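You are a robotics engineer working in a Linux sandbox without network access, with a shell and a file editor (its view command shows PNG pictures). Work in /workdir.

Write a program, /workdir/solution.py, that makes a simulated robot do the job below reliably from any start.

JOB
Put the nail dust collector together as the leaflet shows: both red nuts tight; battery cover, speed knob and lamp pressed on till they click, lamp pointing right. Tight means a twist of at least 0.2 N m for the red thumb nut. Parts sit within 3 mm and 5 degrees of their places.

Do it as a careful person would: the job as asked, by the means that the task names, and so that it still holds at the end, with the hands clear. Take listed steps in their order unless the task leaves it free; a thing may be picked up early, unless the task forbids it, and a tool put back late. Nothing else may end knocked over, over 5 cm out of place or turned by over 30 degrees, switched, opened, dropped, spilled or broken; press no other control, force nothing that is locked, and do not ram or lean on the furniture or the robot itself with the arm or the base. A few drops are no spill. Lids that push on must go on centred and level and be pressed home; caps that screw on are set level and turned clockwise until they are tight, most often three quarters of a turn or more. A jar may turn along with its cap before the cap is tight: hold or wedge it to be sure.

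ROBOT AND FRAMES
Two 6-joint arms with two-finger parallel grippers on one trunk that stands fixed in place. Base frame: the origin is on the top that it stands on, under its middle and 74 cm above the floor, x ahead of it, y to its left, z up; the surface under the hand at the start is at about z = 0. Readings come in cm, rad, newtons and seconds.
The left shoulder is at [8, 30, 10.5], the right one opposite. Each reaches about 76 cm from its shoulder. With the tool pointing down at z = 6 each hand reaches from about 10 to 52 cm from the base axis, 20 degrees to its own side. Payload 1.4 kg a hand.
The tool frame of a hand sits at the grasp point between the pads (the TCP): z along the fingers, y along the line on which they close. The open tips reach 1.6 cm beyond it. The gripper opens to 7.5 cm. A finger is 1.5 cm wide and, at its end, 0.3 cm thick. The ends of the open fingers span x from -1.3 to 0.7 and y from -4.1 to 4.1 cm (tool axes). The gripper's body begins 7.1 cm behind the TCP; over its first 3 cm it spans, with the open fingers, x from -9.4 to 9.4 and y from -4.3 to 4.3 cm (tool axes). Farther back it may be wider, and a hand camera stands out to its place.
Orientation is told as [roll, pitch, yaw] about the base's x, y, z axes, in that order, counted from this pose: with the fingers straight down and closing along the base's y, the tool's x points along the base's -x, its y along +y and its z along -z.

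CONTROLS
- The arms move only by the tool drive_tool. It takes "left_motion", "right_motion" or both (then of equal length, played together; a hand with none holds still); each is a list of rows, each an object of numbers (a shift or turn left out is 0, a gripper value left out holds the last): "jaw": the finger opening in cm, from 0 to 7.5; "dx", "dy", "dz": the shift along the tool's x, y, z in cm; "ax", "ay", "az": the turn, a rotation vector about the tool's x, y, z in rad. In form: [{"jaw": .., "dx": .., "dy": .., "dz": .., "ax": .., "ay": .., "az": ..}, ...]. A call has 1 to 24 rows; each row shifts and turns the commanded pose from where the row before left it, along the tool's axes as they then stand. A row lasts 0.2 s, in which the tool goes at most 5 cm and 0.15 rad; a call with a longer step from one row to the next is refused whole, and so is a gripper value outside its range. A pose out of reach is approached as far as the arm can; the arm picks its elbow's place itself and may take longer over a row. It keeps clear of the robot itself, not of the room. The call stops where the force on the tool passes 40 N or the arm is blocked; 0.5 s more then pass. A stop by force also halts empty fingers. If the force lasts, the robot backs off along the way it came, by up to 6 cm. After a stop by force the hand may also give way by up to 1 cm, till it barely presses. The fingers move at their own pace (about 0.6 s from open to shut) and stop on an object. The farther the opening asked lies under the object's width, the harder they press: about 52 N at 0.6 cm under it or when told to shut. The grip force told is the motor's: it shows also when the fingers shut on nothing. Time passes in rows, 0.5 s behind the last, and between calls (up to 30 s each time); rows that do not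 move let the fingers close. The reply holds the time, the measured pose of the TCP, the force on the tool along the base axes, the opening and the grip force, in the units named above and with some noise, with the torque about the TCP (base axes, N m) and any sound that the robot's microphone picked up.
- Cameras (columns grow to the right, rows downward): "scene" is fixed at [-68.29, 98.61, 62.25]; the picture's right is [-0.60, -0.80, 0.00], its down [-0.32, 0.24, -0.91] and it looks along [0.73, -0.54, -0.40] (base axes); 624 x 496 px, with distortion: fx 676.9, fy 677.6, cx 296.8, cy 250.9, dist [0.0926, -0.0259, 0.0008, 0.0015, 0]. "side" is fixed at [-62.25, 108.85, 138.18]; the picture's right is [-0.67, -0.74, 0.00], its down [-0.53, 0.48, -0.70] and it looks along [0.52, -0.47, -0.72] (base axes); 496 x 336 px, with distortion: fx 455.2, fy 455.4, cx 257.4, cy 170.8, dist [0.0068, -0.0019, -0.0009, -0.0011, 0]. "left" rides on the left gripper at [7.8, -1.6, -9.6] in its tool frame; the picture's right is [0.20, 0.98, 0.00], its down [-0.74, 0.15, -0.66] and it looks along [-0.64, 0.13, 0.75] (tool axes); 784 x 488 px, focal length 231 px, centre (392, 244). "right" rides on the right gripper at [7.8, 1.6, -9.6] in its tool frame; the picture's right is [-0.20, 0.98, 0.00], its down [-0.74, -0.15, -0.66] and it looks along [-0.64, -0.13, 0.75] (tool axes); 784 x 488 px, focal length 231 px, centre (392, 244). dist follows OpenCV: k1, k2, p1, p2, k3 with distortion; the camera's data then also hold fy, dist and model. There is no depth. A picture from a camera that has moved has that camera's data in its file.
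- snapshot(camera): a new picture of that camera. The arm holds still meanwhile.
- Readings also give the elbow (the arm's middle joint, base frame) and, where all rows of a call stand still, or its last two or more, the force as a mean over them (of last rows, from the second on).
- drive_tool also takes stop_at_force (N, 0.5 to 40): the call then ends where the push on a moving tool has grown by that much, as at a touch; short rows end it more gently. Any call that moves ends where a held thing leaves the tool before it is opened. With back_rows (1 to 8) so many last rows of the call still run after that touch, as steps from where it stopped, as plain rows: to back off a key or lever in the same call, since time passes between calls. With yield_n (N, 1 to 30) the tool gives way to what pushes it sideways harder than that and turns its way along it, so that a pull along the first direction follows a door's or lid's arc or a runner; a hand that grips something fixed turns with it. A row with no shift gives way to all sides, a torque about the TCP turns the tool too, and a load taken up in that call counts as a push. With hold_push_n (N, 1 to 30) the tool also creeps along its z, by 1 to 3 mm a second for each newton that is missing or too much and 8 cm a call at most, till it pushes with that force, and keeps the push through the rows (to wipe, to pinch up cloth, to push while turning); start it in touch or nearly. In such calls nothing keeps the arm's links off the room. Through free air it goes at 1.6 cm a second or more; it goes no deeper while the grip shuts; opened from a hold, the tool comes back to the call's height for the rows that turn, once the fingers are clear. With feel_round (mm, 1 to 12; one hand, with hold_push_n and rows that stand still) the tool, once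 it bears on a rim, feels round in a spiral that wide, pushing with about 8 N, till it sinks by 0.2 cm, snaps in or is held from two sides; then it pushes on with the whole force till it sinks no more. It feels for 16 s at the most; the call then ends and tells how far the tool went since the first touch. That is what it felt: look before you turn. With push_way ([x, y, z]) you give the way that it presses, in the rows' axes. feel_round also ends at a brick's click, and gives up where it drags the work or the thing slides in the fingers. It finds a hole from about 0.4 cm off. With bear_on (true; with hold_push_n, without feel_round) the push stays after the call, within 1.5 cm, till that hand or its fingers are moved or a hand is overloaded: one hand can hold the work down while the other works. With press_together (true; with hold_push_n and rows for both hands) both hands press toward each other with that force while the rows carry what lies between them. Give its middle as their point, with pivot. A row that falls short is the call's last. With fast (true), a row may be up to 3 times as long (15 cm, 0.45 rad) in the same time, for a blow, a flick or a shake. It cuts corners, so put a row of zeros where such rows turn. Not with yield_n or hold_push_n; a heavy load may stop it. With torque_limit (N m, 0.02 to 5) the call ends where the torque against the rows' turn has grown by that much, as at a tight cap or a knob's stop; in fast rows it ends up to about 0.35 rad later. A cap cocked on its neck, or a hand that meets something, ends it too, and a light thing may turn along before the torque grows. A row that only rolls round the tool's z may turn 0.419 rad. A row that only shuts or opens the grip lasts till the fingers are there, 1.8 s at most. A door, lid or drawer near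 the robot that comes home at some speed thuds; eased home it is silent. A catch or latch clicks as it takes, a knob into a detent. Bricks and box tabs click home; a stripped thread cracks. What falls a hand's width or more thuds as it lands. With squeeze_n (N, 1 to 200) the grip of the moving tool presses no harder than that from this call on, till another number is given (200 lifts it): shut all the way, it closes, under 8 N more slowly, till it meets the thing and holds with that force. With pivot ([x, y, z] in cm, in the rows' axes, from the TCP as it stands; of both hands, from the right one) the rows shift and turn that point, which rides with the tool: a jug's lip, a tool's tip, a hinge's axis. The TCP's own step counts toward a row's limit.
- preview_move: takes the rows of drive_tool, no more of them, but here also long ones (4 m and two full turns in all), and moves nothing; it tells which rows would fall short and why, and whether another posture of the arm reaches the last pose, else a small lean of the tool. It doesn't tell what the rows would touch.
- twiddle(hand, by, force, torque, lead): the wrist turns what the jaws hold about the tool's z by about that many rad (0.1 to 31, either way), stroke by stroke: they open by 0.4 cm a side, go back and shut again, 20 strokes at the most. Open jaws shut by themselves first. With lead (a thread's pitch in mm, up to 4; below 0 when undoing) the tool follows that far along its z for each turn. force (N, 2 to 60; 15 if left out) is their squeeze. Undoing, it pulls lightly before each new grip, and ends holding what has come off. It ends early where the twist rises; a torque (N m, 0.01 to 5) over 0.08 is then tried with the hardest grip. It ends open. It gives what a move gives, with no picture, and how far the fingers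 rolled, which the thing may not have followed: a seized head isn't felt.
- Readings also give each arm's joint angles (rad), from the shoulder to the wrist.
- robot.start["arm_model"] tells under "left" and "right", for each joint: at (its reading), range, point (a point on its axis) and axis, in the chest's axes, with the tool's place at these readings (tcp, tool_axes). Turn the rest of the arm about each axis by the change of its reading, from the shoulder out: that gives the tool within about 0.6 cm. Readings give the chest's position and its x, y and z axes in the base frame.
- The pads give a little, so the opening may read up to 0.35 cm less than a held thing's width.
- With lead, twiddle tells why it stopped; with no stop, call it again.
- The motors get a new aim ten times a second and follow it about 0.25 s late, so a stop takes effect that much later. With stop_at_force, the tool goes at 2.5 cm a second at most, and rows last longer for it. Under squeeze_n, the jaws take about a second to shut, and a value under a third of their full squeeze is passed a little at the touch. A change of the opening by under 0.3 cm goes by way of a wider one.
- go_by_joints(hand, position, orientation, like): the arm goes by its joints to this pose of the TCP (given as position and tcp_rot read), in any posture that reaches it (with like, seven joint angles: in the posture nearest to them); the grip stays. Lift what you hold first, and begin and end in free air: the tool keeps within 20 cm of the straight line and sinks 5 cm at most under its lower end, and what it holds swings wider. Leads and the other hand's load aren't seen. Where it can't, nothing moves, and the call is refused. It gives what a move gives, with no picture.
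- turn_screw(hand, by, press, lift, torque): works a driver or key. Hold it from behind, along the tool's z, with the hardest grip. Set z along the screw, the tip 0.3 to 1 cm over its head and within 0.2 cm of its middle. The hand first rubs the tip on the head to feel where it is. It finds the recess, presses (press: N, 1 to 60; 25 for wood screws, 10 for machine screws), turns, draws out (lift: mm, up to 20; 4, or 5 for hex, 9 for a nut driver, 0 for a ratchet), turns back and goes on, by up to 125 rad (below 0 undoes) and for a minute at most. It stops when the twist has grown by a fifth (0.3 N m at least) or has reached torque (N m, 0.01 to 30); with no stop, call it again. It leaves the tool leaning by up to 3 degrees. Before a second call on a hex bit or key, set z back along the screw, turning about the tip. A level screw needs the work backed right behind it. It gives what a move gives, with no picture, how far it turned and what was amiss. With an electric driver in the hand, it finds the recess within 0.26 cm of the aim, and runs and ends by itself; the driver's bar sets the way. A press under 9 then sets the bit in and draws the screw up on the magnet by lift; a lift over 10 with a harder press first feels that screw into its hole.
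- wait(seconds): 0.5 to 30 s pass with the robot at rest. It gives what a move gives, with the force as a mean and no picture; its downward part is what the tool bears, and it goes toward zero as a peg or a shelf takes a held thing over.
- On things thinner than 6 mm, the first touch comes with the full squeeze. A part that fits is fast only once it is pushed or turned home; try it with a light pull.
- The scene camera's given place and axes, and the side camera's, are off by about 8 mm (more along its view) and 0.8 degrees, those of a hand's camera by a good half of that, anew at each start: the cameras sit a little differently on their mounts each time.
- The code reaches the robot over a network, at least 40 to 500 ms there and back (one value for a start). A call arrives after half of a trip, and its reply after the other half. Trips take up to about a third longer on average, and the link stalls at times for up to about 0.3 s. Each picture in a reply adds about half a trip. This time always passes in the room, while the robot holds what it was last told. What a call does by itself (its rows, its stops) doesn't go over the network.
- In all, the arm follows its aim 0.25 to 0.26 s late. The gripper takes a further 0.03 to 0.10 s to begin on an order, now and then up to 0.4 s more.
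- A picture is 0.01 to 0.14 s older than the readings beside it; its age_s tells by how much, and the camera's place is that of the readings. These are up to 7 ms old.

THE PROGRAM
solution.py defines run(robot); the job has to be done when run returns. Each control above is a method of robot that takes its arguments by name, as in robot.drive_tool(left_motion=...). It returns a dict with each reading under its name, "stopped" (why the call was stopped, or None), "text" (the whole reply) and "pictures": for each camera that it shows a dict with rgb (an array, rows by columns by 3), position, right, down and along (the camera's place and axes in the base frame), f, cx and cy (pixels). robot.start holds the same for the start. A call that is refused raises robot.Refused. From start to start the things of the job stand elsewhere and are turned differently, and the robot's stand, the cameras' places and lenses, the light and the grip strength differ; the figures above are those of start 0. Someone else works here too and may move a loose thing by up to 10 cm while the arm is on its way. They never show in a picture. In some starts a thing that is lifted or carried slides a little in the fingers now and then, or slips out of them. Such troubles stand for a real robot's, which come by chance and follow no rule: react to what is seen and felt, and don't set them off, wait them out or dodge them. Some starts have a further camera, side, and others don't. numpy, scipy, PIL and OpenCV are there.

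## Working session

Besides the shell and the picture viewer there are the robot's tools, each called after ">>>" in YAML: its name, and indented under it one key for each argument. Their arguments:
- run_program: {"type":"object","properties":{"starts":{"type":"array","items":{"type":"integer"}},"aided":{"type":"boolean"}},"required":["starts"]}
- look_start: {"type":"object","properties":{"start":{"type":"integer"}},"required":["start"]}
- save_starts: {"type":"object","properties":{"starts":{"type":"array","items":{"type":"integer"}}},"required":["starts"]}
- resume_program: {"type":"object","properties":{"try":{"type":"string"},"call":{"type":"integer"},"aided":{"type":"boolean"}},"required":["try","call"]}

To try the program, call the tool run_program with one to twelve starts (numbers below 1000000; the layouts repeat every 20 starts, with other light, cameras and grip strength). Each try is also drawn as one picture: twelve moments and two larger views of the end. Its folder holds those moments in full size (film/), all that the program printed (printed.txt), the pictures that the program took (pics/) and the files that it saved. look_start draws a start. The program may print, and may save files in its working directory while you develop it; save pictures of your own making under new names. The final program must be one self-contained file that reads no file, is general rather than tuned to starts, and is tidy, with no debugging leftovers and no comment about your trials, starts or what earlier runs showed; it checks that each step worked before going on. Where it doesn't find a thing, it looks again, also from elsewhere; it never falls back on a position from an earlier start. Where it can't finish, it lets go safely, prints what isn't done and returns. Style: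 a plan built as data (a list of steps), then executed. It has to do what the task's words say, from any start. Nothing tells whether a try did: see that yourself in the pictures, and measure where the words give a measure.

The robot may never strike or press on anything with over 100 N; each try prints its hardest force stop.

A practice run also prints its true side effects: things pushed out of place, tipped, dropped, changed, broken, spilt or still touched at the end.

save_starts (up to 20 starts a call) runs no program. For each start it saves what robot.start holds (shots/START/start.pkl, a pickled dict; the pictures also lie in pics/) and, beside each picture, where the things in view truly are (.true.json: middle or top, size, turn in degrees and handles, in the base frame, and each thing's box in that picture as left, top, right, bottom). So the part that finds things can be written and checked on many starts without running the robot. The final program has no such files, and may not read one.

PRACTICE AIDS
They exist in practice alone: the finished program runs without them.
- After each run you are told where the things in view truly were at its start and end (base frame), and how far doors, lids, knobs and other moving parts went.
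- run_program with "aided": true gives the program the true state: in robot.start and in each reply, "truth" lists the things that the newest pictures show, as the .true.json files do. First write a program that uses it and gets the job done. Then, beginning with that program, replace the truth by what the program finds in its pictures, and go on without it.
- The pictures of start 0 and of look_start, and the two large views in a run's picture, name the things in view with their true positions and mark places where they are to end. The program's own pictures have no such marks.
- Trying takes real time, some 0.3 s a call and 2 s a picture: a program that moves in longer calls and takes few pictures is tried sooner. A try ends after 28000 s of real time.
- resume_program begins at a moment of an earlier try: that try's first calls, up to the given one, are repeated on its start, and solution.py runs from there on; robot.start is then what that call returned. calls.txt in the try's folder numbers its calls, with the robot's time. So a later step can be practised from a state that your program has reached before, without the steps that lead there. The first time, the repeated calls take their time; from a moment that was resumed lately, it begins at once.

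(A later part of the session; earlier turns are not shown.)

```bash
cd /workdir && ls && wc -l src/*.py *.py && cat src/a_geometry.py src/b_kinematics.py src/c_shapes.py
```

```text
_all.py
crop.py
dev.py
dev_rec.py
ed.py
f1.py
f2.py
fitd.py
lk.py
mont.py
off.py
old
p.sh
pics
runs
shots
solution.py
src
start0
t1.py
t10.py
t11.py
t2.py
t3.py
t4.py
t5.py
t6.py
t7.py
t8.py
t9.py
v
x1.py
x2.py
x3.py
x4.py
x5.py
x6.py
x7.py
x_survey.py
xl.py
    89 src/a_geometry.py
    63 src/b_kinematics.py
   210 src/c_shapes.py
   141 src/d_arm.py
   202 src/e_vision.py
   152 src/f_scene.py
    79 src/g_finder.py
    41 src/h_parts.py
   115 src/i_planner.py
    87 src/j_driver.py
    81 src/k_job.py
  1260 _all.py
    14 crop.py
    23 dev.py
    55 dev_rec.py
     8 ed.py
    13 f1.py
    27 f2.py
    32 fitd.py
    31 lk.py
    38 mont.py
     3 off.py
  1373 solution.py
    37 t1.py
     7 t10.py
     9 t11.py
    30 t2.py
    48 t3.py
    11 t4.py
    28 t5.py
    18 t6.py
    22 t7.py
     9 t8.py
    17 t9.py
    13 x1.py
    20 x2.py
    13 x3.py
    23 x4.py
     5 x5.py
    10 x6.py
    17 x7.py
    25 x_survey.py
    41 xl.py
  4540 total
"""Puts the nail dust collector together with two arms and their hand cameras.

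The hand cameras survey the table, which also calibrates the arms. Each part is then
fetched, lined up with its place by eye, seated by feel and checked in a new picture.
Lengths are in cm and angles in rad; a pose is a 4 x 4 matrix, a twist is (shift, turn).
"""
import itertools
from dataclasses import dataclass, field

import cv2
import numpy as np
from scipy.linalg import block_diag
from scipy.sparse import csr_matrix
from scipy.sparse.csgraph import dijkstra
from scipy.spatial import ConvexHull, KDTree
from scipy.spatial.transform import Rotation

DEG = np.pi / 180
X, Y, Z = 0, 1, 2


class Trouble(Exception):
    """Something did not work as intended."""


# ---------------------------------------------------------------- geometry

def shift(x=0.0, y=0.0, z=0.0):
    offset = np.stack(np.broadcast_arrays(x, y, z), -1)
    pose = np.tile(np.eye(4), offset.shape[:-1] + (1, 1))
    pose[..., :3, 3] = offset
    return pose


def turn(axis, angle):
    pose = np.tile(np.eye(4), np.shape(angle) + (1, 1))
    a, b = (axis + 1) % 3, (axis + 2) % 3
    pose[..., a, a] = pose[..., b, b] = np.cos(angle)
    pose[..., b, a] = np.sin(angle)
    pose[..., a, b] = -np.sin(angle)
    return pose


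def inv(pose):
    return np.linalg.inv(pose)


def apply(pose, points):
    return np.asarray(points) @ np.swapaxes(pose[..., :3, :3], -1, -2) + pose[..., None, :3, 3]


def from_twist(twist):
    twist = np.asarray(twist, float)
    pose = shift(*twist.T[:3])
    pose[..., :3, :3] = Rotation.from_rotvec(twist[..., 3:]).as_matrix()
    return pose


def to_twist(pose):
    return np.concatenate([pose[..., :3, 3], Rotation.from_matrix(pose[..., :3, :3]).as_rotvec()], -1)


def adjoint(pose):
    """Carries a twist from the pose's own axes into those of its parent."""
    axes = pose[:3, :3]
    return np.block([[axes, np.cross(pose[:3, 3], axes.T).T], [np.zeros((3, 3)), axes]])


def norm(vectors):
    return np.linalg.norm(vectors, axis=-1)


def unit(vectors):
    return vectors / (norm(vectors)[..., None] + 1e-12)


def wrap(angle, period=2 * np.pi):
    return (angle + period / 2) % period - period / 2


def spread(shifts, degrees):
    """Covariance of a twist with these standard deviations."""
    return np.diag(np.r_[np.ones(3) * shifts, np.ones(3) * degrees * DEG] ** 2)


def lattice(*axes):
    return np.stack(np.meshgrid(*axes, indexing="ij"), -1).reshape(-1, len(axes))


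# ---------------------------------------------------------------- kinematics

SIDES = {"left": 1, "right": -1}
LINKS = shift(*np.array([[0, 0, 0], [2, 0, 0], [0, 0, 26.4], [-6, 0, 24.5], [0, 0, 7.4], [0, 0, 0],
                         [4.4, 0, 16.63]]).T)
AXES = (Z, Y, Y, Y, X, Z)
LOWEST = np.array([-2.58, -1.535, 0.035, -1.535, -1.535, -2.059])
HIGHEST = np.array([2.58, 2.059, 3.054, 1.535, 1.535, 2.059])
STIFFNESS = np.array([80, 80, 80, 10, 10, 10])
DOWN = turn(Y, np.pi)


def chain(foot, joints, links=LINKS):
    """The poses of the six joints and of the tool."""
    poses = [foot]
    for link, axis, angle in zip(links, AXES, np.moveaxis(joints, -1, 0)):
        poses.append(poses[-1] @ link @ turn(axis, angle))
    return poses[1:] + [poses[-1] @ links[6]]


def posture(swing, reach, height, lean, roll, spin):
    """Joint angles for a wrist at this reach and height from the foot; NaN if too far."""
    upper, fore = LINKS[2, Z, 3], norm(LINKS[3, :3, 3])
    x = reach - LINKS[1, X, 3] - LINKS[4, Z, 3] * np.sin(lean)
    z = height + LINKS[4, Z, 3] * np.cos(lean)
    cosine = (x * x + z * z - upper ** 2 - fore ** 2) / (2 * upper * fore)
    bend = np.arccos(np.where(abs(cosine) < 0.98, cosine, np.nan))
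    shoulder = np.arctan2(x, z) - np.arctan2(fore * np.sin(bend), upper + fore * cosine)
    elbow = bend - np.arctan2(LINKS[3, X, 3], LINKS[3, Z, 3])
    return np.stack(np.broadcast_arrays(swing, shoulder, elbow, np.pi - lean - shoulder - elbow, roll, spin), -1)


def solve(foot, tool):
    """Joint angles at which the motors read this tool pose."""
    wrist = inv(foot) @ tool @ inv(LINKS[6])
    x, y, z = np.moveaxis(wrist[..., :3, 3], -1, 0)
    swing = np.arctan2(y, x)
    m = turn(Z, -swing) @ wrist
    return posture(swing, np.hypot(x, y), z, np.arctan2(m[..., X, Z], -m[..., Z, Z]),
                   np.arcsin(np.clip(-m[..., Y, Z], -1, 1)), np.arctan2(m[..., Y, X], m[..., Y, Y]))


def withdrawn(joints, up, back):
    """This posture with the wrist raised and drawn in; the hand leans outwards where it has to."""
    x, y, z = np.moveaxis(chain(np.eye(4), joints)[4][..., :3, 3], -1, 0)
    swing, shoulder, elbow, pitch, roll, spin = np.moveaxis(joints, -1, 0)
    moved = posture(swing, np.hypot(x, y) - back, z + up, np.pi - shoulder - elbow - pitch, roll, spin)
    moved[..., 3] = np.minimum(moved[..., 3], np.maximum(pitch, HIGHEST[3] - 0.04))
    return moved


def windup(joints, lever, force):
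    """How far each joint's aim must lead for the tool to push down with this force at a point of its own."""
    *poses, tool = chain(np.eye(4), joints)
    point = apply(tool, [lever])[0]
    return [np.cross(point - pose[:3, 3], [0, 0, -force / 100]) @ pose[:3, axis] for pose, axis in zip(poses, AXES)] / STIFFNESS


def leeway(joints):
    """Angle left to the nearest joint limit; negative if the posture is impossible."""
    return np.nan_to_num(np.minimum(joints - LOWEST, HIGHEST - joints), nan=-9).min(-1)


# ---------------------------------------------------------------- shapes

def ring(half_x, half_y, radius, z, at=(0, 0)):
    """Outline of a level rectangle with rounded corners."""
    arc = np.linspace(0, np.pi / 2, 7) if radius else np.zeros(1)
    if radius >= max(half_x, half_y):
        arc = arc[:-1]
    return np.vstack([
        np.c_[at[0] + sx * (half_x - radius) + radius * np.cos(arc + k * np.pi / 2),
              at[1] + sy * (half_y - radius) + radius * np.sin(arc + k * np.pi / 2), np.full(len(arc), z)]
        for k, (sx, sy) in enumerate(((1, 1), (-1, 1), (-1, -1), (1, -1)))])


def box(half_x, half_y, bottom, top, radius=0.0, at=(0, 0)):
    return np.array([ring(half_x, half_y, radius, z, at) for z in (bottom, top)])


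def cushion(half_x, half_y, bottom, top, radius, bevel, at=(0, 0)):
    """A box whose upper edges are rounded off."""
    profile = [(0, bottom)] + [(bevel * (1 - np.cos(a)), top - bevel * (1 - np.sin(a)))
                               for a in np.linspace(0, np.pi / 2, 4)]
    return np.array([ring(half_x - i, half_y - i, max(radius - i, 0.05), z, at) for i, z in profile])


def lathe(*profile, at=(0, 0)):
    return np.array([ring(radius, radius, radius, z, at) for radius, z in profile])


class Shape:
    """Edges to look for, coloured spots, and convex solids that hide things and must not be hit."""

    def __init__(self, step=0.3):
        self.step = step
        self.edges = np.zeros((0, 14))
        self.solids = []
        self.radius = 0
        self.colour, self.spots = None, np.zeros((0, 3))

    points = property(lambda self: self.edges[:, 0:3])
    tangents = property(lambda self: self.edges[:, 3:6])
    sharp = property(lambda self: self.edges[:, 12] > 0)
    weights = property(lambda self: self.edges[:, 13])

    def line(self, start, end, weight=1.0, faces=None):
        """Adds an edge between two faces, given by their normals."""
        start, way = np.array(start, float), np.subtract(end, start)
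        count = max(1, int(norm(way) / self.step + 0.5))
        faces = np.array([[0, 0, 1], [0, 0, -1]] if faces is None else faces)
        rest = np.r_[unit(way), faces.ravel(), faces[0] @ faces[1] < 0.75, weight * norm(way) / count]
        points = start + np.outer((np.arange(count) + 0.5) / count, way)
        if weight:
            self.edges = np.vstack([self.edges, np.c_[points, np.tile(rest, (count, 1))]])
        return self

    def loop(self, points, weight=1.0):
        for start, end in zip(points, np.roll(points, -1, 0)):
            self.line(start, end, weight)
        return self

    def solid(self, points):
        points = np.reshape(points, (-1, 3))
        planes = ConvexHull(points).equations
        planes = planes[np.unique(planes.round(3), axis=0, return_index=True)[1]]
        middle = (points.max(0) + points.min(0)) / 2
        self.solids.append((planes, middle, norm(points - middle).max()))
        self.radius = max(self.radius, norm(points).max())
        return self

    def body(self, rings, weight=1.0, foot=0.5, solid=True):
        """Adds a stack of rings with all its edges; the lowest ring counts `foot` times as much."""
        beside = np.roll(rings, -1, 1)
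        up = unit(np.cross(rings[0], beside[0]).sum(0)) * np.ones_like(rings[0])
        faces = np.array([-up, *unit(np.cross(beside[1:] - rings[:-1], rings[1:] - beside[:-1])), up])
        for k, m in np.ndindex(rings.shape[:2]):
            self.line(rings[k, m], beside[k, m], weight * (1 if k else foot), faces[[k, k + 1], m])
            if k:
                self.line(rings[k - 1, m], rings[k, m], weight, faces[k, [m - 1, m]])
        return self.solid(rings) if solid else self

    def paint(self, colour, xs, ys, z):
        self.colour, self.spots = colour, np.vstack([self.spots, lattice(xs, ys, [z])])
        return self

    def hides(self, eye, points, margin=-0.03):
        hidden = np.zeros(len(points), bool)
        rays = eye - points
        for planes, middle, radius in self.solids:
            near = np.flatnonzero(ray_gap(eye, points, middle[None])[:, 0] < radius + margin)
            outside = points[near] @ planes[:, :3].T + planes[:, 3] - margin
            rate = rays[near] @ planes[:, :3].T + 1e-12
            entry = np.where(rate < 0, -outside / rate, 0).max(1, initial=0)
            hidden[near] |= entry < np.where(rate > 0, -outside / rate, 1).min(1, initial=1)
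        return hidden

    def distance(self, points, limit):
        """A lower bound on each point's distance from the shape, up to the limit."""
        gaps = np.full(len(points), float(limit))
        close = np.flatnonzero(norm(points) < self.radius + limit)
        for planes, middle, radius in self.solids:
            near = close[norm(points[close] - middle) < radius + gaps[close]]
            gaps[near] = np.minimum(gaps[near], (points[near] @ planes[:, :3].T + planes[:, 3]).max(1))
        return gaps

    def facing(self, eye):
        """Indices of the creases and outlines that show from this place."""
        first, second = (((eye - self.points) * self.edges[:, i:i + 3]).sum(1) > 0 for i in (6, 9))
        index = np.flatnonzero(np.where(self.sharp, first | second, first ^ second))
        return index[~self.hides(eye, self.points[index])]


def ray_gap(eye, points, centres):
    """How closely each line of sight passes each centre."""
    rays, offsets = points - eye, centres - eye
    along = unit(rays) @ offsets.T
    reached = np.clip(along, 0, norm(rays)[:, None])
    return np.sqrt(np.maximum((offsets ** 2).sum(1) - 2 * along * reached + reached ** 2, 0))


DECK = 8.6
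WELL = (0, -2.48)
STUDS = ((-5.93, -2.48), (5.93, -2.48))
BAY = (-13.65, -2.48)
SHAFT = (13.65, -5.44)
REST_PINS = ((-6.92, 7.1), (6.92, 7.1))
LAMP_PIN = (-13.65, 5.55)
BRUSH_HOLE = (13.65, 4.95)
FLOOR, BOSS_TOP, STUD_TOP, LEDGE, REBATE = 0.9, 2.96, 4.55, 5.35, 8.28


def housing_shape():
    shape = Shape(0.5).body(box(16.6, 10.05, 0, DECK, 1.74), foot=0.1, solid=False)
    shape.loop(ring(10.72, 6.76, 0, DECK, WELL)).loop(ring(10.24, 6.35, 0, REBATE, WELL), 0.5)
    shape.loop(ring(1.88, 3.54, 0, DECK, BAY)).loop(ring(1.26, 1.26, 1.26, DECK, BRUSH_HOLE))
    for side in (-1, 1):
        shape.solid(box(3.17, 10.03, 0, REBATE, 1.7, (side * 13.42, 0)))
        shape.solid(box(2.93, 10.03, 0, DECK, 1.7, (side * 13.66, 0)))
        shape.solid(box(10.24, 0.29, 0, LEDGE, at=(0, WELL[1] + side * 6.06)))
    shape.solid(box(14, 2.87, 0, DECK, at=(0, 7.16))).solid(box(14, 0.39, 0, DECK, at=(0, -9.64)))
    shape.solid(box(14, 3.07, 0, REBATE, at=(0, 6.95))).solid(box(14, 0.59, 0, REBATE, at=(0, -9.43)))
    pins = [(at, 0.39, DECK, DECK + 0.82) for at in REST_PINS] + [(at, 0.29, DECK, DECK + 1) for at in (SHAFT, LAMP_PIN)]
    pins += [(at, 0.7, FLOOR, BOSS_TOP) for at in STUDS] + [(at, 0.27, BOSS_TOP, STUD_TOP) for at in STUDS]
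    for at, radius, bottom, top in pins:
        shape.body(lathe((radius, bottom), (radius, top), at=at), 0.3, foot=0)
    return shape.paint("white", (-13, 13), (-8, 2, 8), DECK).paint("white", (-4, 4), (7,), DECK)


def leaflet_shape():
    board = apply(shift(0, -9.4, 0.3) @ turn(X, 62 * DEG), box(21, 14.85, -0.2, 0, at=(0, 14.85)))
    shape = Shape(1.0).loop(board[1]).solid([*board[1], (-21, 9.7, 0), (21, 9.7, 0)])
    return shape.paint("paper", (-18, 0, 18), (-8.5,), 2.0)


def fan_shape():
    shape = Shape().body(box(4.39, 4.39, 0, 2.45, 0.62)).loop(ring(4.13, 4.13, 4.13, 2.45), 0.3)
    shape.body(lathe((1.79, 2.45), (1.79, 3.95)), foot=0)
    for side in (-1, 1):
        shape.body(box(1.52, 1.19, 2.06, 2.45, at=(side * 5.53, 0)))
        shape.loop(ring(0.36, 0.36, 0.36, 2.45, (side * 5.93, 0)), 0.5)
    return shape.paint("black", (-3.6, 3.6), (-3.6, 3.6), 2.45).paint("black", (-5, 5), (0,), 2.45)


def filter_shape():
    shape = Shape(0.4).body(box(10.18, 6.2, 0, 1.2), foot=1).body(box(2.4, 0.54, 1.2, 2.5), foot=0)
    for side in (-1, 1):
        shape.loop(ring(9.63, 2.52, 0, 1.2, (0, side * 3.13)))
    return shape.paint("teal", (-9.9, -5, 5, 9.9), (-5.9, 0, 5.9), 1.2)


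def grille_shape():
    shape = Shape(0.4).body(box(10.68, 6.71, 0, 0.28, 0.4)).body(box(1.98, 0.41, 0.28, 1.77), foot=0.2)
    return shape.paint("copper", (-10.2, -5, 5, 10.2), (-6.3, 0, 6.3), 0.28)


def battery_shape():
    return Shape().body(cushion(1.8, 3.48, 0, 2.3, 0.3, 0.2)).paint("blue", (-1.2, 1.2), (-2.8, 0, 2.8), 2.3)


def cover_shape():
    return Shape().body(box(2.22, 3.86, 0, 1.68, 0.32)).paint("pink", (-1.5, 1.5), (-3, 0, 3), 1.68)


def knob_shape():
    return Shape().body(lathe((1.3, 0), (1.3, 1.38), (1.11, 1.72))).paint("pink", (-0.5, 0.5), (-0.5, 0.5), 1.2)


def nut_shape():
    shape = Shape().body(lathe((1.26, 0.5), (1.225, 1.6)), foot=1).body(lathe((0.8, 0), (0.8, 0.6)), 0.5)
    return shape.loop(ring(0.32, 0.32, 0.32, 1.6), 0.5).paint("red", (-0.5, 0.5), (-0.5, 0.5), 1.2)


def rest_shape():
    shape = Shape(0.4).body(box(10.9, 2.23, 0, 1.15, 1.0), foot=0.7)
    shape.body(cushion(11.0, 2.36, 1.15, 3.4, 1.2, 0.8), foot=0)
    return shape.paint("mauve", (-9, -3, 3, 9), (-0.8, 0.8), 2.45)


def brush_shape():
    shape = Shape().body(lathe((1.18, 0), (1.18, 3.42)))
    shape.body(lathe((1.18, 3.42), (1.57, 4.6), (1.81, 5.3), (1.77, 6), (1.21, 6.55), (0.2, 6.8)), foot=0)
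    return shape.paint("purple", (-0.7, 0.7), (-0.7, 0.7), 5.6)


def lamp_shape():
    shape = Shape().body(lathe((1.72, 0), (1.72, 0.42), (1.11, 2.09)), foot=0.8)
    shape.body(lathe((1.11, 2.0), (1.11, 2.9)), foot=0).body(lathe((0.28, 2.9), (0.28, 8)), 0.4, foot=0)
    shape.body(cushion(1.74, 0.92, 9.0, 9.8, 0.35, 0.25, (3.36, 0)), foot=1)
    shape.solid([[x, y, z] for x, z in ((-0.28, 8), (0.28, 8), (0.3, 9.3), (1.6, 9.7), (1.6, 9.1)) for y in (-0.28, 0.28)])
    return shape.paint("white", (-0.7, 0.7), (-0.7, 0.7), 1.2).paint("white", (2.4, 3.3, 4.2), (0,), 9.5)
```

```bash
cd /workdir && cat src/d_arm.py src/e_vision.py
```

```text
# ---------------------------------------------------------------- the arms

TIP = 1.6
MAX_JAW = 7.5
STICKING = 0.35 * DEG
FINGER_TIP = [[0.46, 0, 1.6], [0.46, 0.26, 1.6], [-0.8, 0, 1.6], [-0.8, 0.26, 1.6]]
FINGER_WAIST = [[0.48, 0, -1.13], [0.48, 0.74, -1.13], [-2.8, 0, -1.13], [-2.8, 0.4, -1.13]]
FINGER_ROOT = [[0.5, 0, -4.8], [0.5, 2.3, -4.8], [-5.6, 0, -4.8], [-5.6, 1.8, -4.8]]
FINGER = (Shape().solid(FINGER_TIP + FINGER_WAIST).solid(FINGER_WAIST + FINGER_ROOT)
          .solid(box(3.7, 1.25, -6.9, -4.8, at=(-3.15, 1.25))))
PALM = Shape().solid(box(3.9, 4.9, -10, -6.3, at=(-3.3, 0)))
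# Balls (x, y, z, radius) that cover the links, by their place in the chain.
LINK_BALLS = {
    0: [(0, 0, -7, 4.2), (2, 0, 0, 4.8)],
    1: [(0, 0, z, 4.0) for z in (6, 11, 16, 21)] + [(0, 0, 26.4, 5.5)],
    2: [(-4, 0, 3, 4.8)] + [(-6, 0, z, 3.8) for z in (8, 12, 16, 20)] + [(-6, 0, 24.5, 4.4)],
    3: [(0, 0, 7.4, 4.2), (-6, 0, 7.4, 4.4)],
    5: [(0, 0, 4.5, 3.4)],
    6: [(-3, y, -6, 4.8) for y in (-3.5, 3.5)] + [(-1, y, -1, 2.6) for y in (-3.8, 3.8)] + [(8, 0, -10.3, 3), (4, 0, -10.5, 1.5)],
}
MAST = Shape().solid(lathe((5.5, 0), (5, 6))).solid([ring(3.5, 3.5, 3.5, 6), ring(3.5, 3.5, 3.5, 60, (-15, 0))])
# Errors of such an arm, typical and their deviation: the joints' zeros, their sag per N m and
# their play (degrees); then the twists of the foot, of five links and of the tool (cm, degrees).
ERROR_UNITS = np.ravel([[DEG] * 6] * 3 + [[1, 1, 1, DEG, DEG, DEG]] * 7)
TYPICAL_ERRORS = ERROR_UNITS * np.ravel(
    [[0, 0.4, -0.1, 0, 0, 0], [0, 0.01, 0.05, 0.43, 0.96, 0], [-0.11, -0.03, -0.01, -0.01, -0.02, 0],
     [0.25, 0, -0.4, 0, -0.9, 0]] + [[0] * 6] * 5 + [[0.07, 0, -0.2, 0, 0, 0]])
ERROR_DEVIATIONS = ERROR_UNITS * np.ravel(
    [[0.4, 0.5, 0.6, 2.3, 1.6, 3], [0, 0.03, 0.03, 0.06, 0.08, 0], [0.03] * 6, [1, 0.45, 0.25, 0.25, 0.3, 0]]
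    + [[0.12, 0.04, 0.12, 0.1, 0.1, 0.1]] * 5 + [[0.1, 0.05, 0.1, 0.17, 0.15, 0.4]])


def finger_outline(side, gap):
    """The edges of both fingers as a hand's own camera sees them."""
    blade = [(0.48, 2.28, -4.81), (0.48, 0.74, -1.13), (0.46, 0.26, 1.6), (0.43, 0, 1.6), (-0.79, 0, 1.57),
             (-4.09, 0, -2.83)]
    strokes = [(-side, [(-1.01, 2.48, -6.11), (0.53, 2.5, -6.09)] + blade), (-side, [(0.53, 2.5, -6.09), (0.51, 0, -6.22)]),
               (side, [(0.3, 2.47, -6.18)] + blade), (side, [(0.56, -3.5, -6.32), (0.57, -1.4, -6.32)])]
    shape = Shape(0.22)
    for sign, stroke in strokes:
        for start, end in itertools.pairwise((np.array(stroke) + [0, gap / 2, 0]) * [1, sign, 1]):
            shape.line(start, end)
    return shape


def hand_probes(side, gap):
    """Balls (x, y, z, radius) in the tool's axes that stand for a hand when room is checked."""
    levels = np.array([FINGER_TIP, FINGER_WAIST, FINGER_ROOT])
    finger = np.vstack([*np.linspace(levels[0], levels[1], 4)[:-1], *np.linspace(levels[1], levels[2], 4)]) + [0, gap / 2, 0]
    points = np.vstack([finger, finger * [1, -1, 1], lattice(np.linspace(-7.2, 0.6, 5), np.linspace(-6, 6, 9), [-6.3])])
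    return np.vstack([np.c_[points, np.zeros(len(points))], (8.4, -1.7 * side, -10.3, 2.6), (4, 0, -10.5, 1.5)])


def weight_torques(joints):
    """Torque of the arm's own weight on each joint, in N m."""
    poses = chain(np.eye(4), joints)
    at, along = [pose[..., :3, 3] for pose in poses], poses[6][..., :3, Z]
    masses = ((1, 1.4, (at[1] + at[2]) / 2), (2, 1.0, (at[2] + at[3]) / 2), (3, 0.47, (at[3] + at[4]) / 2),
              (4, 0.4, at[4] + 3 * along), (5, 0.6, at[4] + 8 * along))
    return np.stack([sum((np.cross(centre - at[j], [0, 0, -0.098 * kg]) * poses[j][..., :3, axis]).sum(-1)
                         for link, kg, centre in masses if link >= j) for j, axis in enumerate(AXES)], -1)


def camera_pose(picture):
    pose = shift(*picture["position"])
    pose[:3, :3] = Rotation.from_matrix(np.transpose([picture[key] for key in ("right", "down", "along")])).as_matrix()
    return pose


class Arm:
    """Readings, commanded posture and calibration of one arm."""

    def __init__(self, hand, start):
        self.hand = hand
        self.foot = shift(6, 30 * SIDES[hand], 10.5)
        self.parked = posture(SIDES[hand] * 1.0, 21, 31, 0.4, 0, 0)
        self.errors = TYPICAL_ERRORS
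        self.play = np.zeros(6)
        self.joints = self.aim = self.passed = solve(self.foot, self.read_pose(start))
        self.told_mount = self.mount = inv(self.read_pose(start)) @ camera_pose(start["pictures"][hand])
        self.nudge, self.nudged_at = np.zeros(6), self.joints
        self.note(start)

    def read_pose(self, reply):
        roll, pitch, yaw = reply[self.hand + "_tcp_rot"]
        return shift(*reply[self.hand + "_position"]) @ turn(Z, yaw) @ turn(Y, pitch) @ turn(X, roll) @ DOWN

    def note(self, reply):
        self.joints = solve(self.foot, self.read_pose(reply))
        self.gap = reply[self.hand + "_finger_gap"]
        self.force = np.array(reply[self.hand + "_force"])
        self.torque = np.array(reply[self.hand + "_ft_torque"])
        self.pass_through(self.joints)

    def pass_through(self, joints):
        """Keeps track of the side of its play on which each joint lies."""
        self.play = np.clip(self.play + (joints - self.passed) / (0.13 * DEG), -1, 1)
        self.passed = joints

    def motor_pose(self, joints):
        return chain(self.foot, joints)[-1]

    def model(self, joints, play, errors=None):
        """Where the tool truly is when the motors read these angles."""
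        zero, sag, slack, *twists = np.split(self.errors if errors is None else errors, 10, -1)
        links = [link @ from_twist(twist) for link, twist in zip(LINKS, twists)]
        return chain(self.foot, joints + zero + sag * weight_torques(joints) + slack * play, links)[-1]

    def tool_at(self, joints):
        """The model, corrected near the posture of the last picture by what that picture showed."""
        nearness = np.exp(-(norm(joints - self.nudged_at) / 0.5) ** 2)
        return self.model(joints, self.play) @ from_twist(self.nudge * nearness[..., None])

    @property
    def pose(self):
        return self.tool_at(self.joints)

    def joints_for(self, tool):
        """Motor angles that truly put the tool at this pose; NaN where it is out of reach."""
        joints = solve(self.foot, tool)
        for _ in range(3):
            known = np.where(np.isnan(joints), self.joints, joints)
            joints = solve(self.foot, tool @ inv(self.tool_at(known)) @ self.motor_pose(known))
        return joints

    def rough_joints_for(self, tool):
        """The same within a degree, quickly."""
        zero, _, _, foot, *_, tip = np.split(self.errors, 10)
        return solve(self.foot @ from_twist(foot), tool @ inv(from_twist(tip))) - zero

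    def balls(self, joints, links):
        """Centres and radii of the balls that cover these links."""
        poses = chain(self.foot @ from_twist(self.errors[18:24]), joints + self.errors[:6])
        return (np.concatenate([apply(poses[k], np.array(LINK_BALLS[k])[:, :3]) for k in links], -2),
                np.array([ball[3] for k in links for ball in LINK_BALLS[k]]))

    def hand_solids(self):
        """(shape, pose in the tool's axes) of the palm and the fingers."""
        return [(PALM, np.eye(4))] + [(FINGER, np.diag([1, s, 1, 1]) @ shift(y=self.gap / 2)) for s in (1, -1)]


# ---------------------------------------------------------------- pictures

# A colour is (lightness over the table's, red over green, blue over green) as logarithms: middle, leeway.
COLOURS = {
    "white": ((0.8, 0.02, -0.02), (0.5, 0.12, 0.16)),
    "paper": ((0.4, 0.04, -0.08), (0.9, 0.2, 0.3)),
    "black": ((-0.8, 0, 0), (0.6, 0.15, 0.2)),
    "teal": ((0.3, -0.46, -0.03), (0.8, 0.22, 0.18)),
    "copper": ((0.5, 0.2, -0.1), (1.0, 0.14, 0.18)),
    "blue": ((-0.1, -0.46, 0.6), (0.8, 0.3, 0.3)),
    "mauve": ((0.15, 0.06, 0.08), (0.5, 0.1, 0.14)),
    "red": ((-0.2, 1.02, -0.1), (0.9, 0.35, 0.25)),
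    "pink": ((0.4, 0.38, 0.1), (0.7, 0.15, 0.15)),
    "purple": ((0, 0.36, 0.5), (0.7, 0.18, 0.2)),
}


def likeness(colour, rgb, table_tone):
    red, green, blue = np.moveaxis(np.log(rgb + np.float32(5)), -1, 0)
    values = ((red + green + blue) / 3 - table_tone, red - green, blue - green)
    return np.exp(-0.5 * sum(((value - middle) / leeway) ** 2 for value, middle, leeway in zip(values, *COLOURS[colour])))


def sample(image, pixels):
    return cv2.remap(image, pixels.astype(np.float32), None, cv2.INTER_LINEAR)


def edge_field(image, blur, faint):
    """Edge direction (as a doubled angle) at each pixel, fading out where the contrast is faint."""
    image = cv2.GaussianBlur(image, (0, 0), blur)
    gx, gy = cv2.Sobel(image, -1, 1, 0, scale=blur / 8), cv2.Sobel(image, -1, 0, 1, scale=blur / 8)
    xx, yy, xy = (cv2.transform(a * b, np.ones((1, 3))) for a, b in ((gx, gx), (gy, gy), (gx, gy)))
    return np.dstack([xx - yy, 2 * xy]) / (xx + yy + faint ** 2)[..., None]


@dataclass
class Sighting:
    """What one picture says about the twist between a shape's expected and its true pose."""
    twist: np.ndarray
    info: np.ndarray
    pull: np.ndarray
    match: float
    tint: float
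    length: float


class View:
    """One picture of a hand camera, with the state of the arms when it was taken."""

    def __init__(self, arm, picture, arms):
        self.arm, self.rgb, self.focal = arm, picture["rgb"], picture["f"]
        self.centre = np.array([picture["cx"], picture["cy"]]) - 0.5
        self.size = np.array(self.rgb.shape[1::-1])
        self.joints = arm.joints
        self.play, self.nudge = arm.play, np.zeros(6)
        self.own_hand = arm.hand_solids()
        self.balls = [np.concatenate(part) for part in
                      zip(*(each.balls(each.joints, [k for k in LINK_BALLS if k < 6 or each is not arm]) for each in arms))]
        table = apply(inv(self.camera), lattice(np.arange(5, 68, 3.0), np.arange(-60, 61, 3.0), [0]))
        table = sample(self.rgb, self.project(table)[None])[0][~self.hides(table)]
        self.table_tone = float(np.log(np.median(table if len(table) > 20 else self.rgb) + 5))

    @property
    def tool(self):
        return self.arm.model(self.joints, self.play) @ from_twist(self.nudge)

    @property
    def camera(self):
        return self.tool @ self.arm.mount

    def tones(self):
        """The picture on a scale on which equal contrasts give equal steps."""
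        return cv2.LUT(self.rgb, np.log(np.arange(256, dtype=np.float32) + 60))

    def project(self, points):
        return points[..., :2] / np.maximum(points[..., 2:], 0.01) * self.focal + self.centre

    def rays(self, pixels):
        return unit(np.c_[(pixels - self.centre) / self.focal, np.ones(len(pixels))])

    def hides(self, points, bodies=()):
        """Which points (in the camera's axes) lie outside the picture, or behind the robot or the bodies."""
        tool = self.tool
        camera = tool @ self.arm.mount
        hidden = (abs(self.project(points) - self.centre) > self.size / 2 - 5).any(1)
        centres, radii = self.balls
        hidden |= (ray_gap(np.zeros(3), points, apply(inv(camera), centres)) < radii).any(1)
        for shape, pose in [(s, tool @ p) for s, p in self.own_hand] + list(bodies):
            into = inv(pose) @ camera
            hidden |= shape.hides(into[:3, 3], apply(into, points), 0.1)
        return hidden

    def trace(self, shape, index, pose):
        """Pixels, unit normals and weights of edge samples, and how a twist moves them along the normals."""
        points, tangents = apply(pose, shape.points[index]), shape.tangents[index] @ pose[:3, :3].T
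        depth = points[:, 2:]
        along = (tangents[:, :2] * depth - points[:, :2] * tangents[:, 2:]) * self.focal / depth ** 2
        normals = unit(along)[:, ::-1] * [-1, 1]
        slope = np.c_[normals, -(normals * points[:, :2]).sum(1) / depth[:, 0]] * self.focal / depth @ pose[:3, :3]
        return (self.project(points), normals, shape.weights[index] * norm(along),
                np.c_[slope, np.cross(shape.points[index], slope)])

    def sight(self, shape, pose, doubt, hides):
        """Fits the shape's edges near this pose, whose twist has the covariance `doubt`."""
        def showing(at):
            index = shape.facing(inv(at)[:3, 3])
            return index[~hides(apply(at, shape.points[index]))]

        index = showing(pose)
        if len(index) < 12:
            return None
        tones = self.tones()
        twist = self.hunt(tones, shape, index, pose, doubt)
        index = showing(pose @ from_twist(twist))
        if len(index) < 12:
            return None
        tones = cv2.GaussianBlur(tones, (0, 0), 0.7)
        for reach in (5, 4, 3, 2.5, 2.5, 2.5):
            pixels, normals, lengths, slopes = self.trace(shape, index, pose @ from_twist(twist))
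            offsets, strengths = nearest_edges(tones, pixels, normals, reach)
            weights = 0.4 * lengths * strengths / (1 + (3 * offsets / reach) ** 2) ** 2
            info = slopes.T @ (slopes * weights[:, None])
            pull = slopes.T @ (weights * offsets) + info @ twist
            twist = np.linalg.solve(info + inv(2 * doubt), pull)
        match = np.average(strengths * (abs(offsets) < 1), weights=lengths)
        return Sighting(twist, info, pull, match, self.tint(shape, pose @ from_twist(twist), hides), lengths.sum())

    def tint(self, shape, pose, hides):
        """How well the colour at the shape's spots fits; 0.5 if none of them shows."""
        spots = apply(pose, shape.spots)
        showing = ~hides(spots)
        if not showing.any():
            return 0.5
        return likeness(shape.colour, sample(self.rgb, self.project(spots[None, showing])), self.table_tone).mean()

    def hunt(self, tones, shape, index, pose, doubt):
        """The twist, among many drawn from the doubt, under which most edges run as expected."""
        random = np.random.default_rng(0)
        index = random.permutation(index)[:160]
        pixels, normals, lengths, slopes = self.trace(shape, index, pose)
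        blur = np.sqrt(np.average(((slopes @ doubt) * slopes).sum(1), weights=lengths))
        low = np.clip(pixels.min(0) - 6 * blur - 10, 0, self.size - 20).astype(int)
        high = np.clip(pixels.max(0) + 6 * blur + 10, low + 20, self.size).astype(int)
        tones = tones[low[1]:high[1], low[0]:high[0]]
        doubled = np.c_[normals[:, 0] ** 2 - normals[:, 1] ** 2, 2 * normals.prod(1)].astype(np.float32)
        root = np.linalg.cholesky(doubt)
        best, width = np.zeros((1, 6)), 1.6
        while blur * width > 0.9:
            draws = np.vstack([best, best[random.integers(len(best), size=700)] + width * random.normal(size=(700, 6))])
            points = apply((pose @ from_twist(draws @ root.T)).astype(np.float32), shape.points[index].astype(np.float32))
            found = sample(edge_field(tones, np.clip(blur * width / 4, 0.9, 3.5), 0.015), self.project(points) - low)
            agreement = np.maximum(np.einsum("dpk,pk->dp", found, doubled), 0) ** 2
            score = agreement @ lengths / lengths.sum() - 0.002 * (draws ** 2).sum(1)
            best, width = draws[np.argsort(-score)[:15]], width / 2.2
        return root @ best[0]


def nearest_edges(tones, pixels, normals, reach):
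    """Offset along each normal to the likeliest edge within reach, and how sure that edge is."""
    steps = np.arange(-reach - 1, reach + 1.01, 0.5)
    across = pixels[:, None] + steps[:, None] * normals[:, None]
    along = normals[:, None, ::-1] * [1, -1]
    lanes = [sample(tones, across + k * along) for k in (-1.3, 0, 1.3)]
    profile = sum(lanes) / 3
    lengthwise = norm(lanes[2] - lanes[0])[:, 1:-1] / 2.6
    contrast = np.maximum(norm(profile[:, 2:] - profile[:, :-2]), 1e-6) / 0.035
    parallel = (contrast * 0.035 > 2 * lengthwise)[:, 1:-1]
    before, here, after = contrast[:, :-2], contrast[:, 1:-1], contrast[:, 2:]
    offsets = steps[2:-2] + np.clip(0.25 * (before - after) / np.minimum(before - 2 * here + after, -1e-6), -0.5, 0.5)
    peaks = np.where((here > before) & (here >= after) & parallel, here, 0)
    best = np.arange(len(pixels)), (peaks / (peaks + 2) * np.exp(-(steps[2:-2] / reach) ** 2)).argmax(1)
    return offsets[best], peaks[best] ** 2 / (peaks[best] ** 2 + 1)


def calibrate_mount(views):
    """Finds how a camera sits on its hand from where the fingers show in its pictures."""
    arm = views[0].arm
    outline, to_tool = finger_outline(SIDES[arm.hand], arm.gap), adjoint(arm.told_mount)
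    doubt = to_tool @ spread(0.35, 0.22) @ to_tool.T
    sightings = [view.sight(outline, inv(arm.told_mount), doubt, lambda points: points[:, Z] < 0) for view in views]
    best = sorted(sightings, key=lambda sighting: sighting.match)[len(views) // 3:]
    twist = np.linalg.solve(sum(s.info for s in best) / 3 + inv(doubt), sum(s.pull for s in best) / 3)
    arm.mount = inv(from_twist(twist)) @ arm.told_mount


def shared_features(views):
    """For pairs of pictures: their numbers and the rays to the features that show in both."""
    sift, matcher, found = cv2.SIFT_create(600, contrastThreshold=0.015), cv2.BFMatcher(), []
    for view in views:
        points, descriptors = sift.detectAndCompute(cv2.cvtColor(view.rgb, cv2.COLOR_RGB2GRAY), None)
        rays = view.rays(np.reshape([point.pt for point in points], (-1, 2)))
        free = ~view.hides(100 * rays)
        found.append((rays[free], descriptors[free] if free.any() else []))
    for (i, (rays_i, marks_i)), (j, (rays_j, marks_j)) in itertools.combinations(enumerate(found), 2):
        if min(len(marks_i), len(marks_j)) < 12:
            continue
        pairs = np.array([(a.queryIdx, a.trainIdx) for a, b in matcher.knnMatch(marks_i, marks_j, 2)
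                          if a.distance < 0.7 * b.distance])
        if len(pairs) >= 12:
            yield i, j, rays_i[pairs[:, 0]], rays_j[pairs[:, 1]]
```

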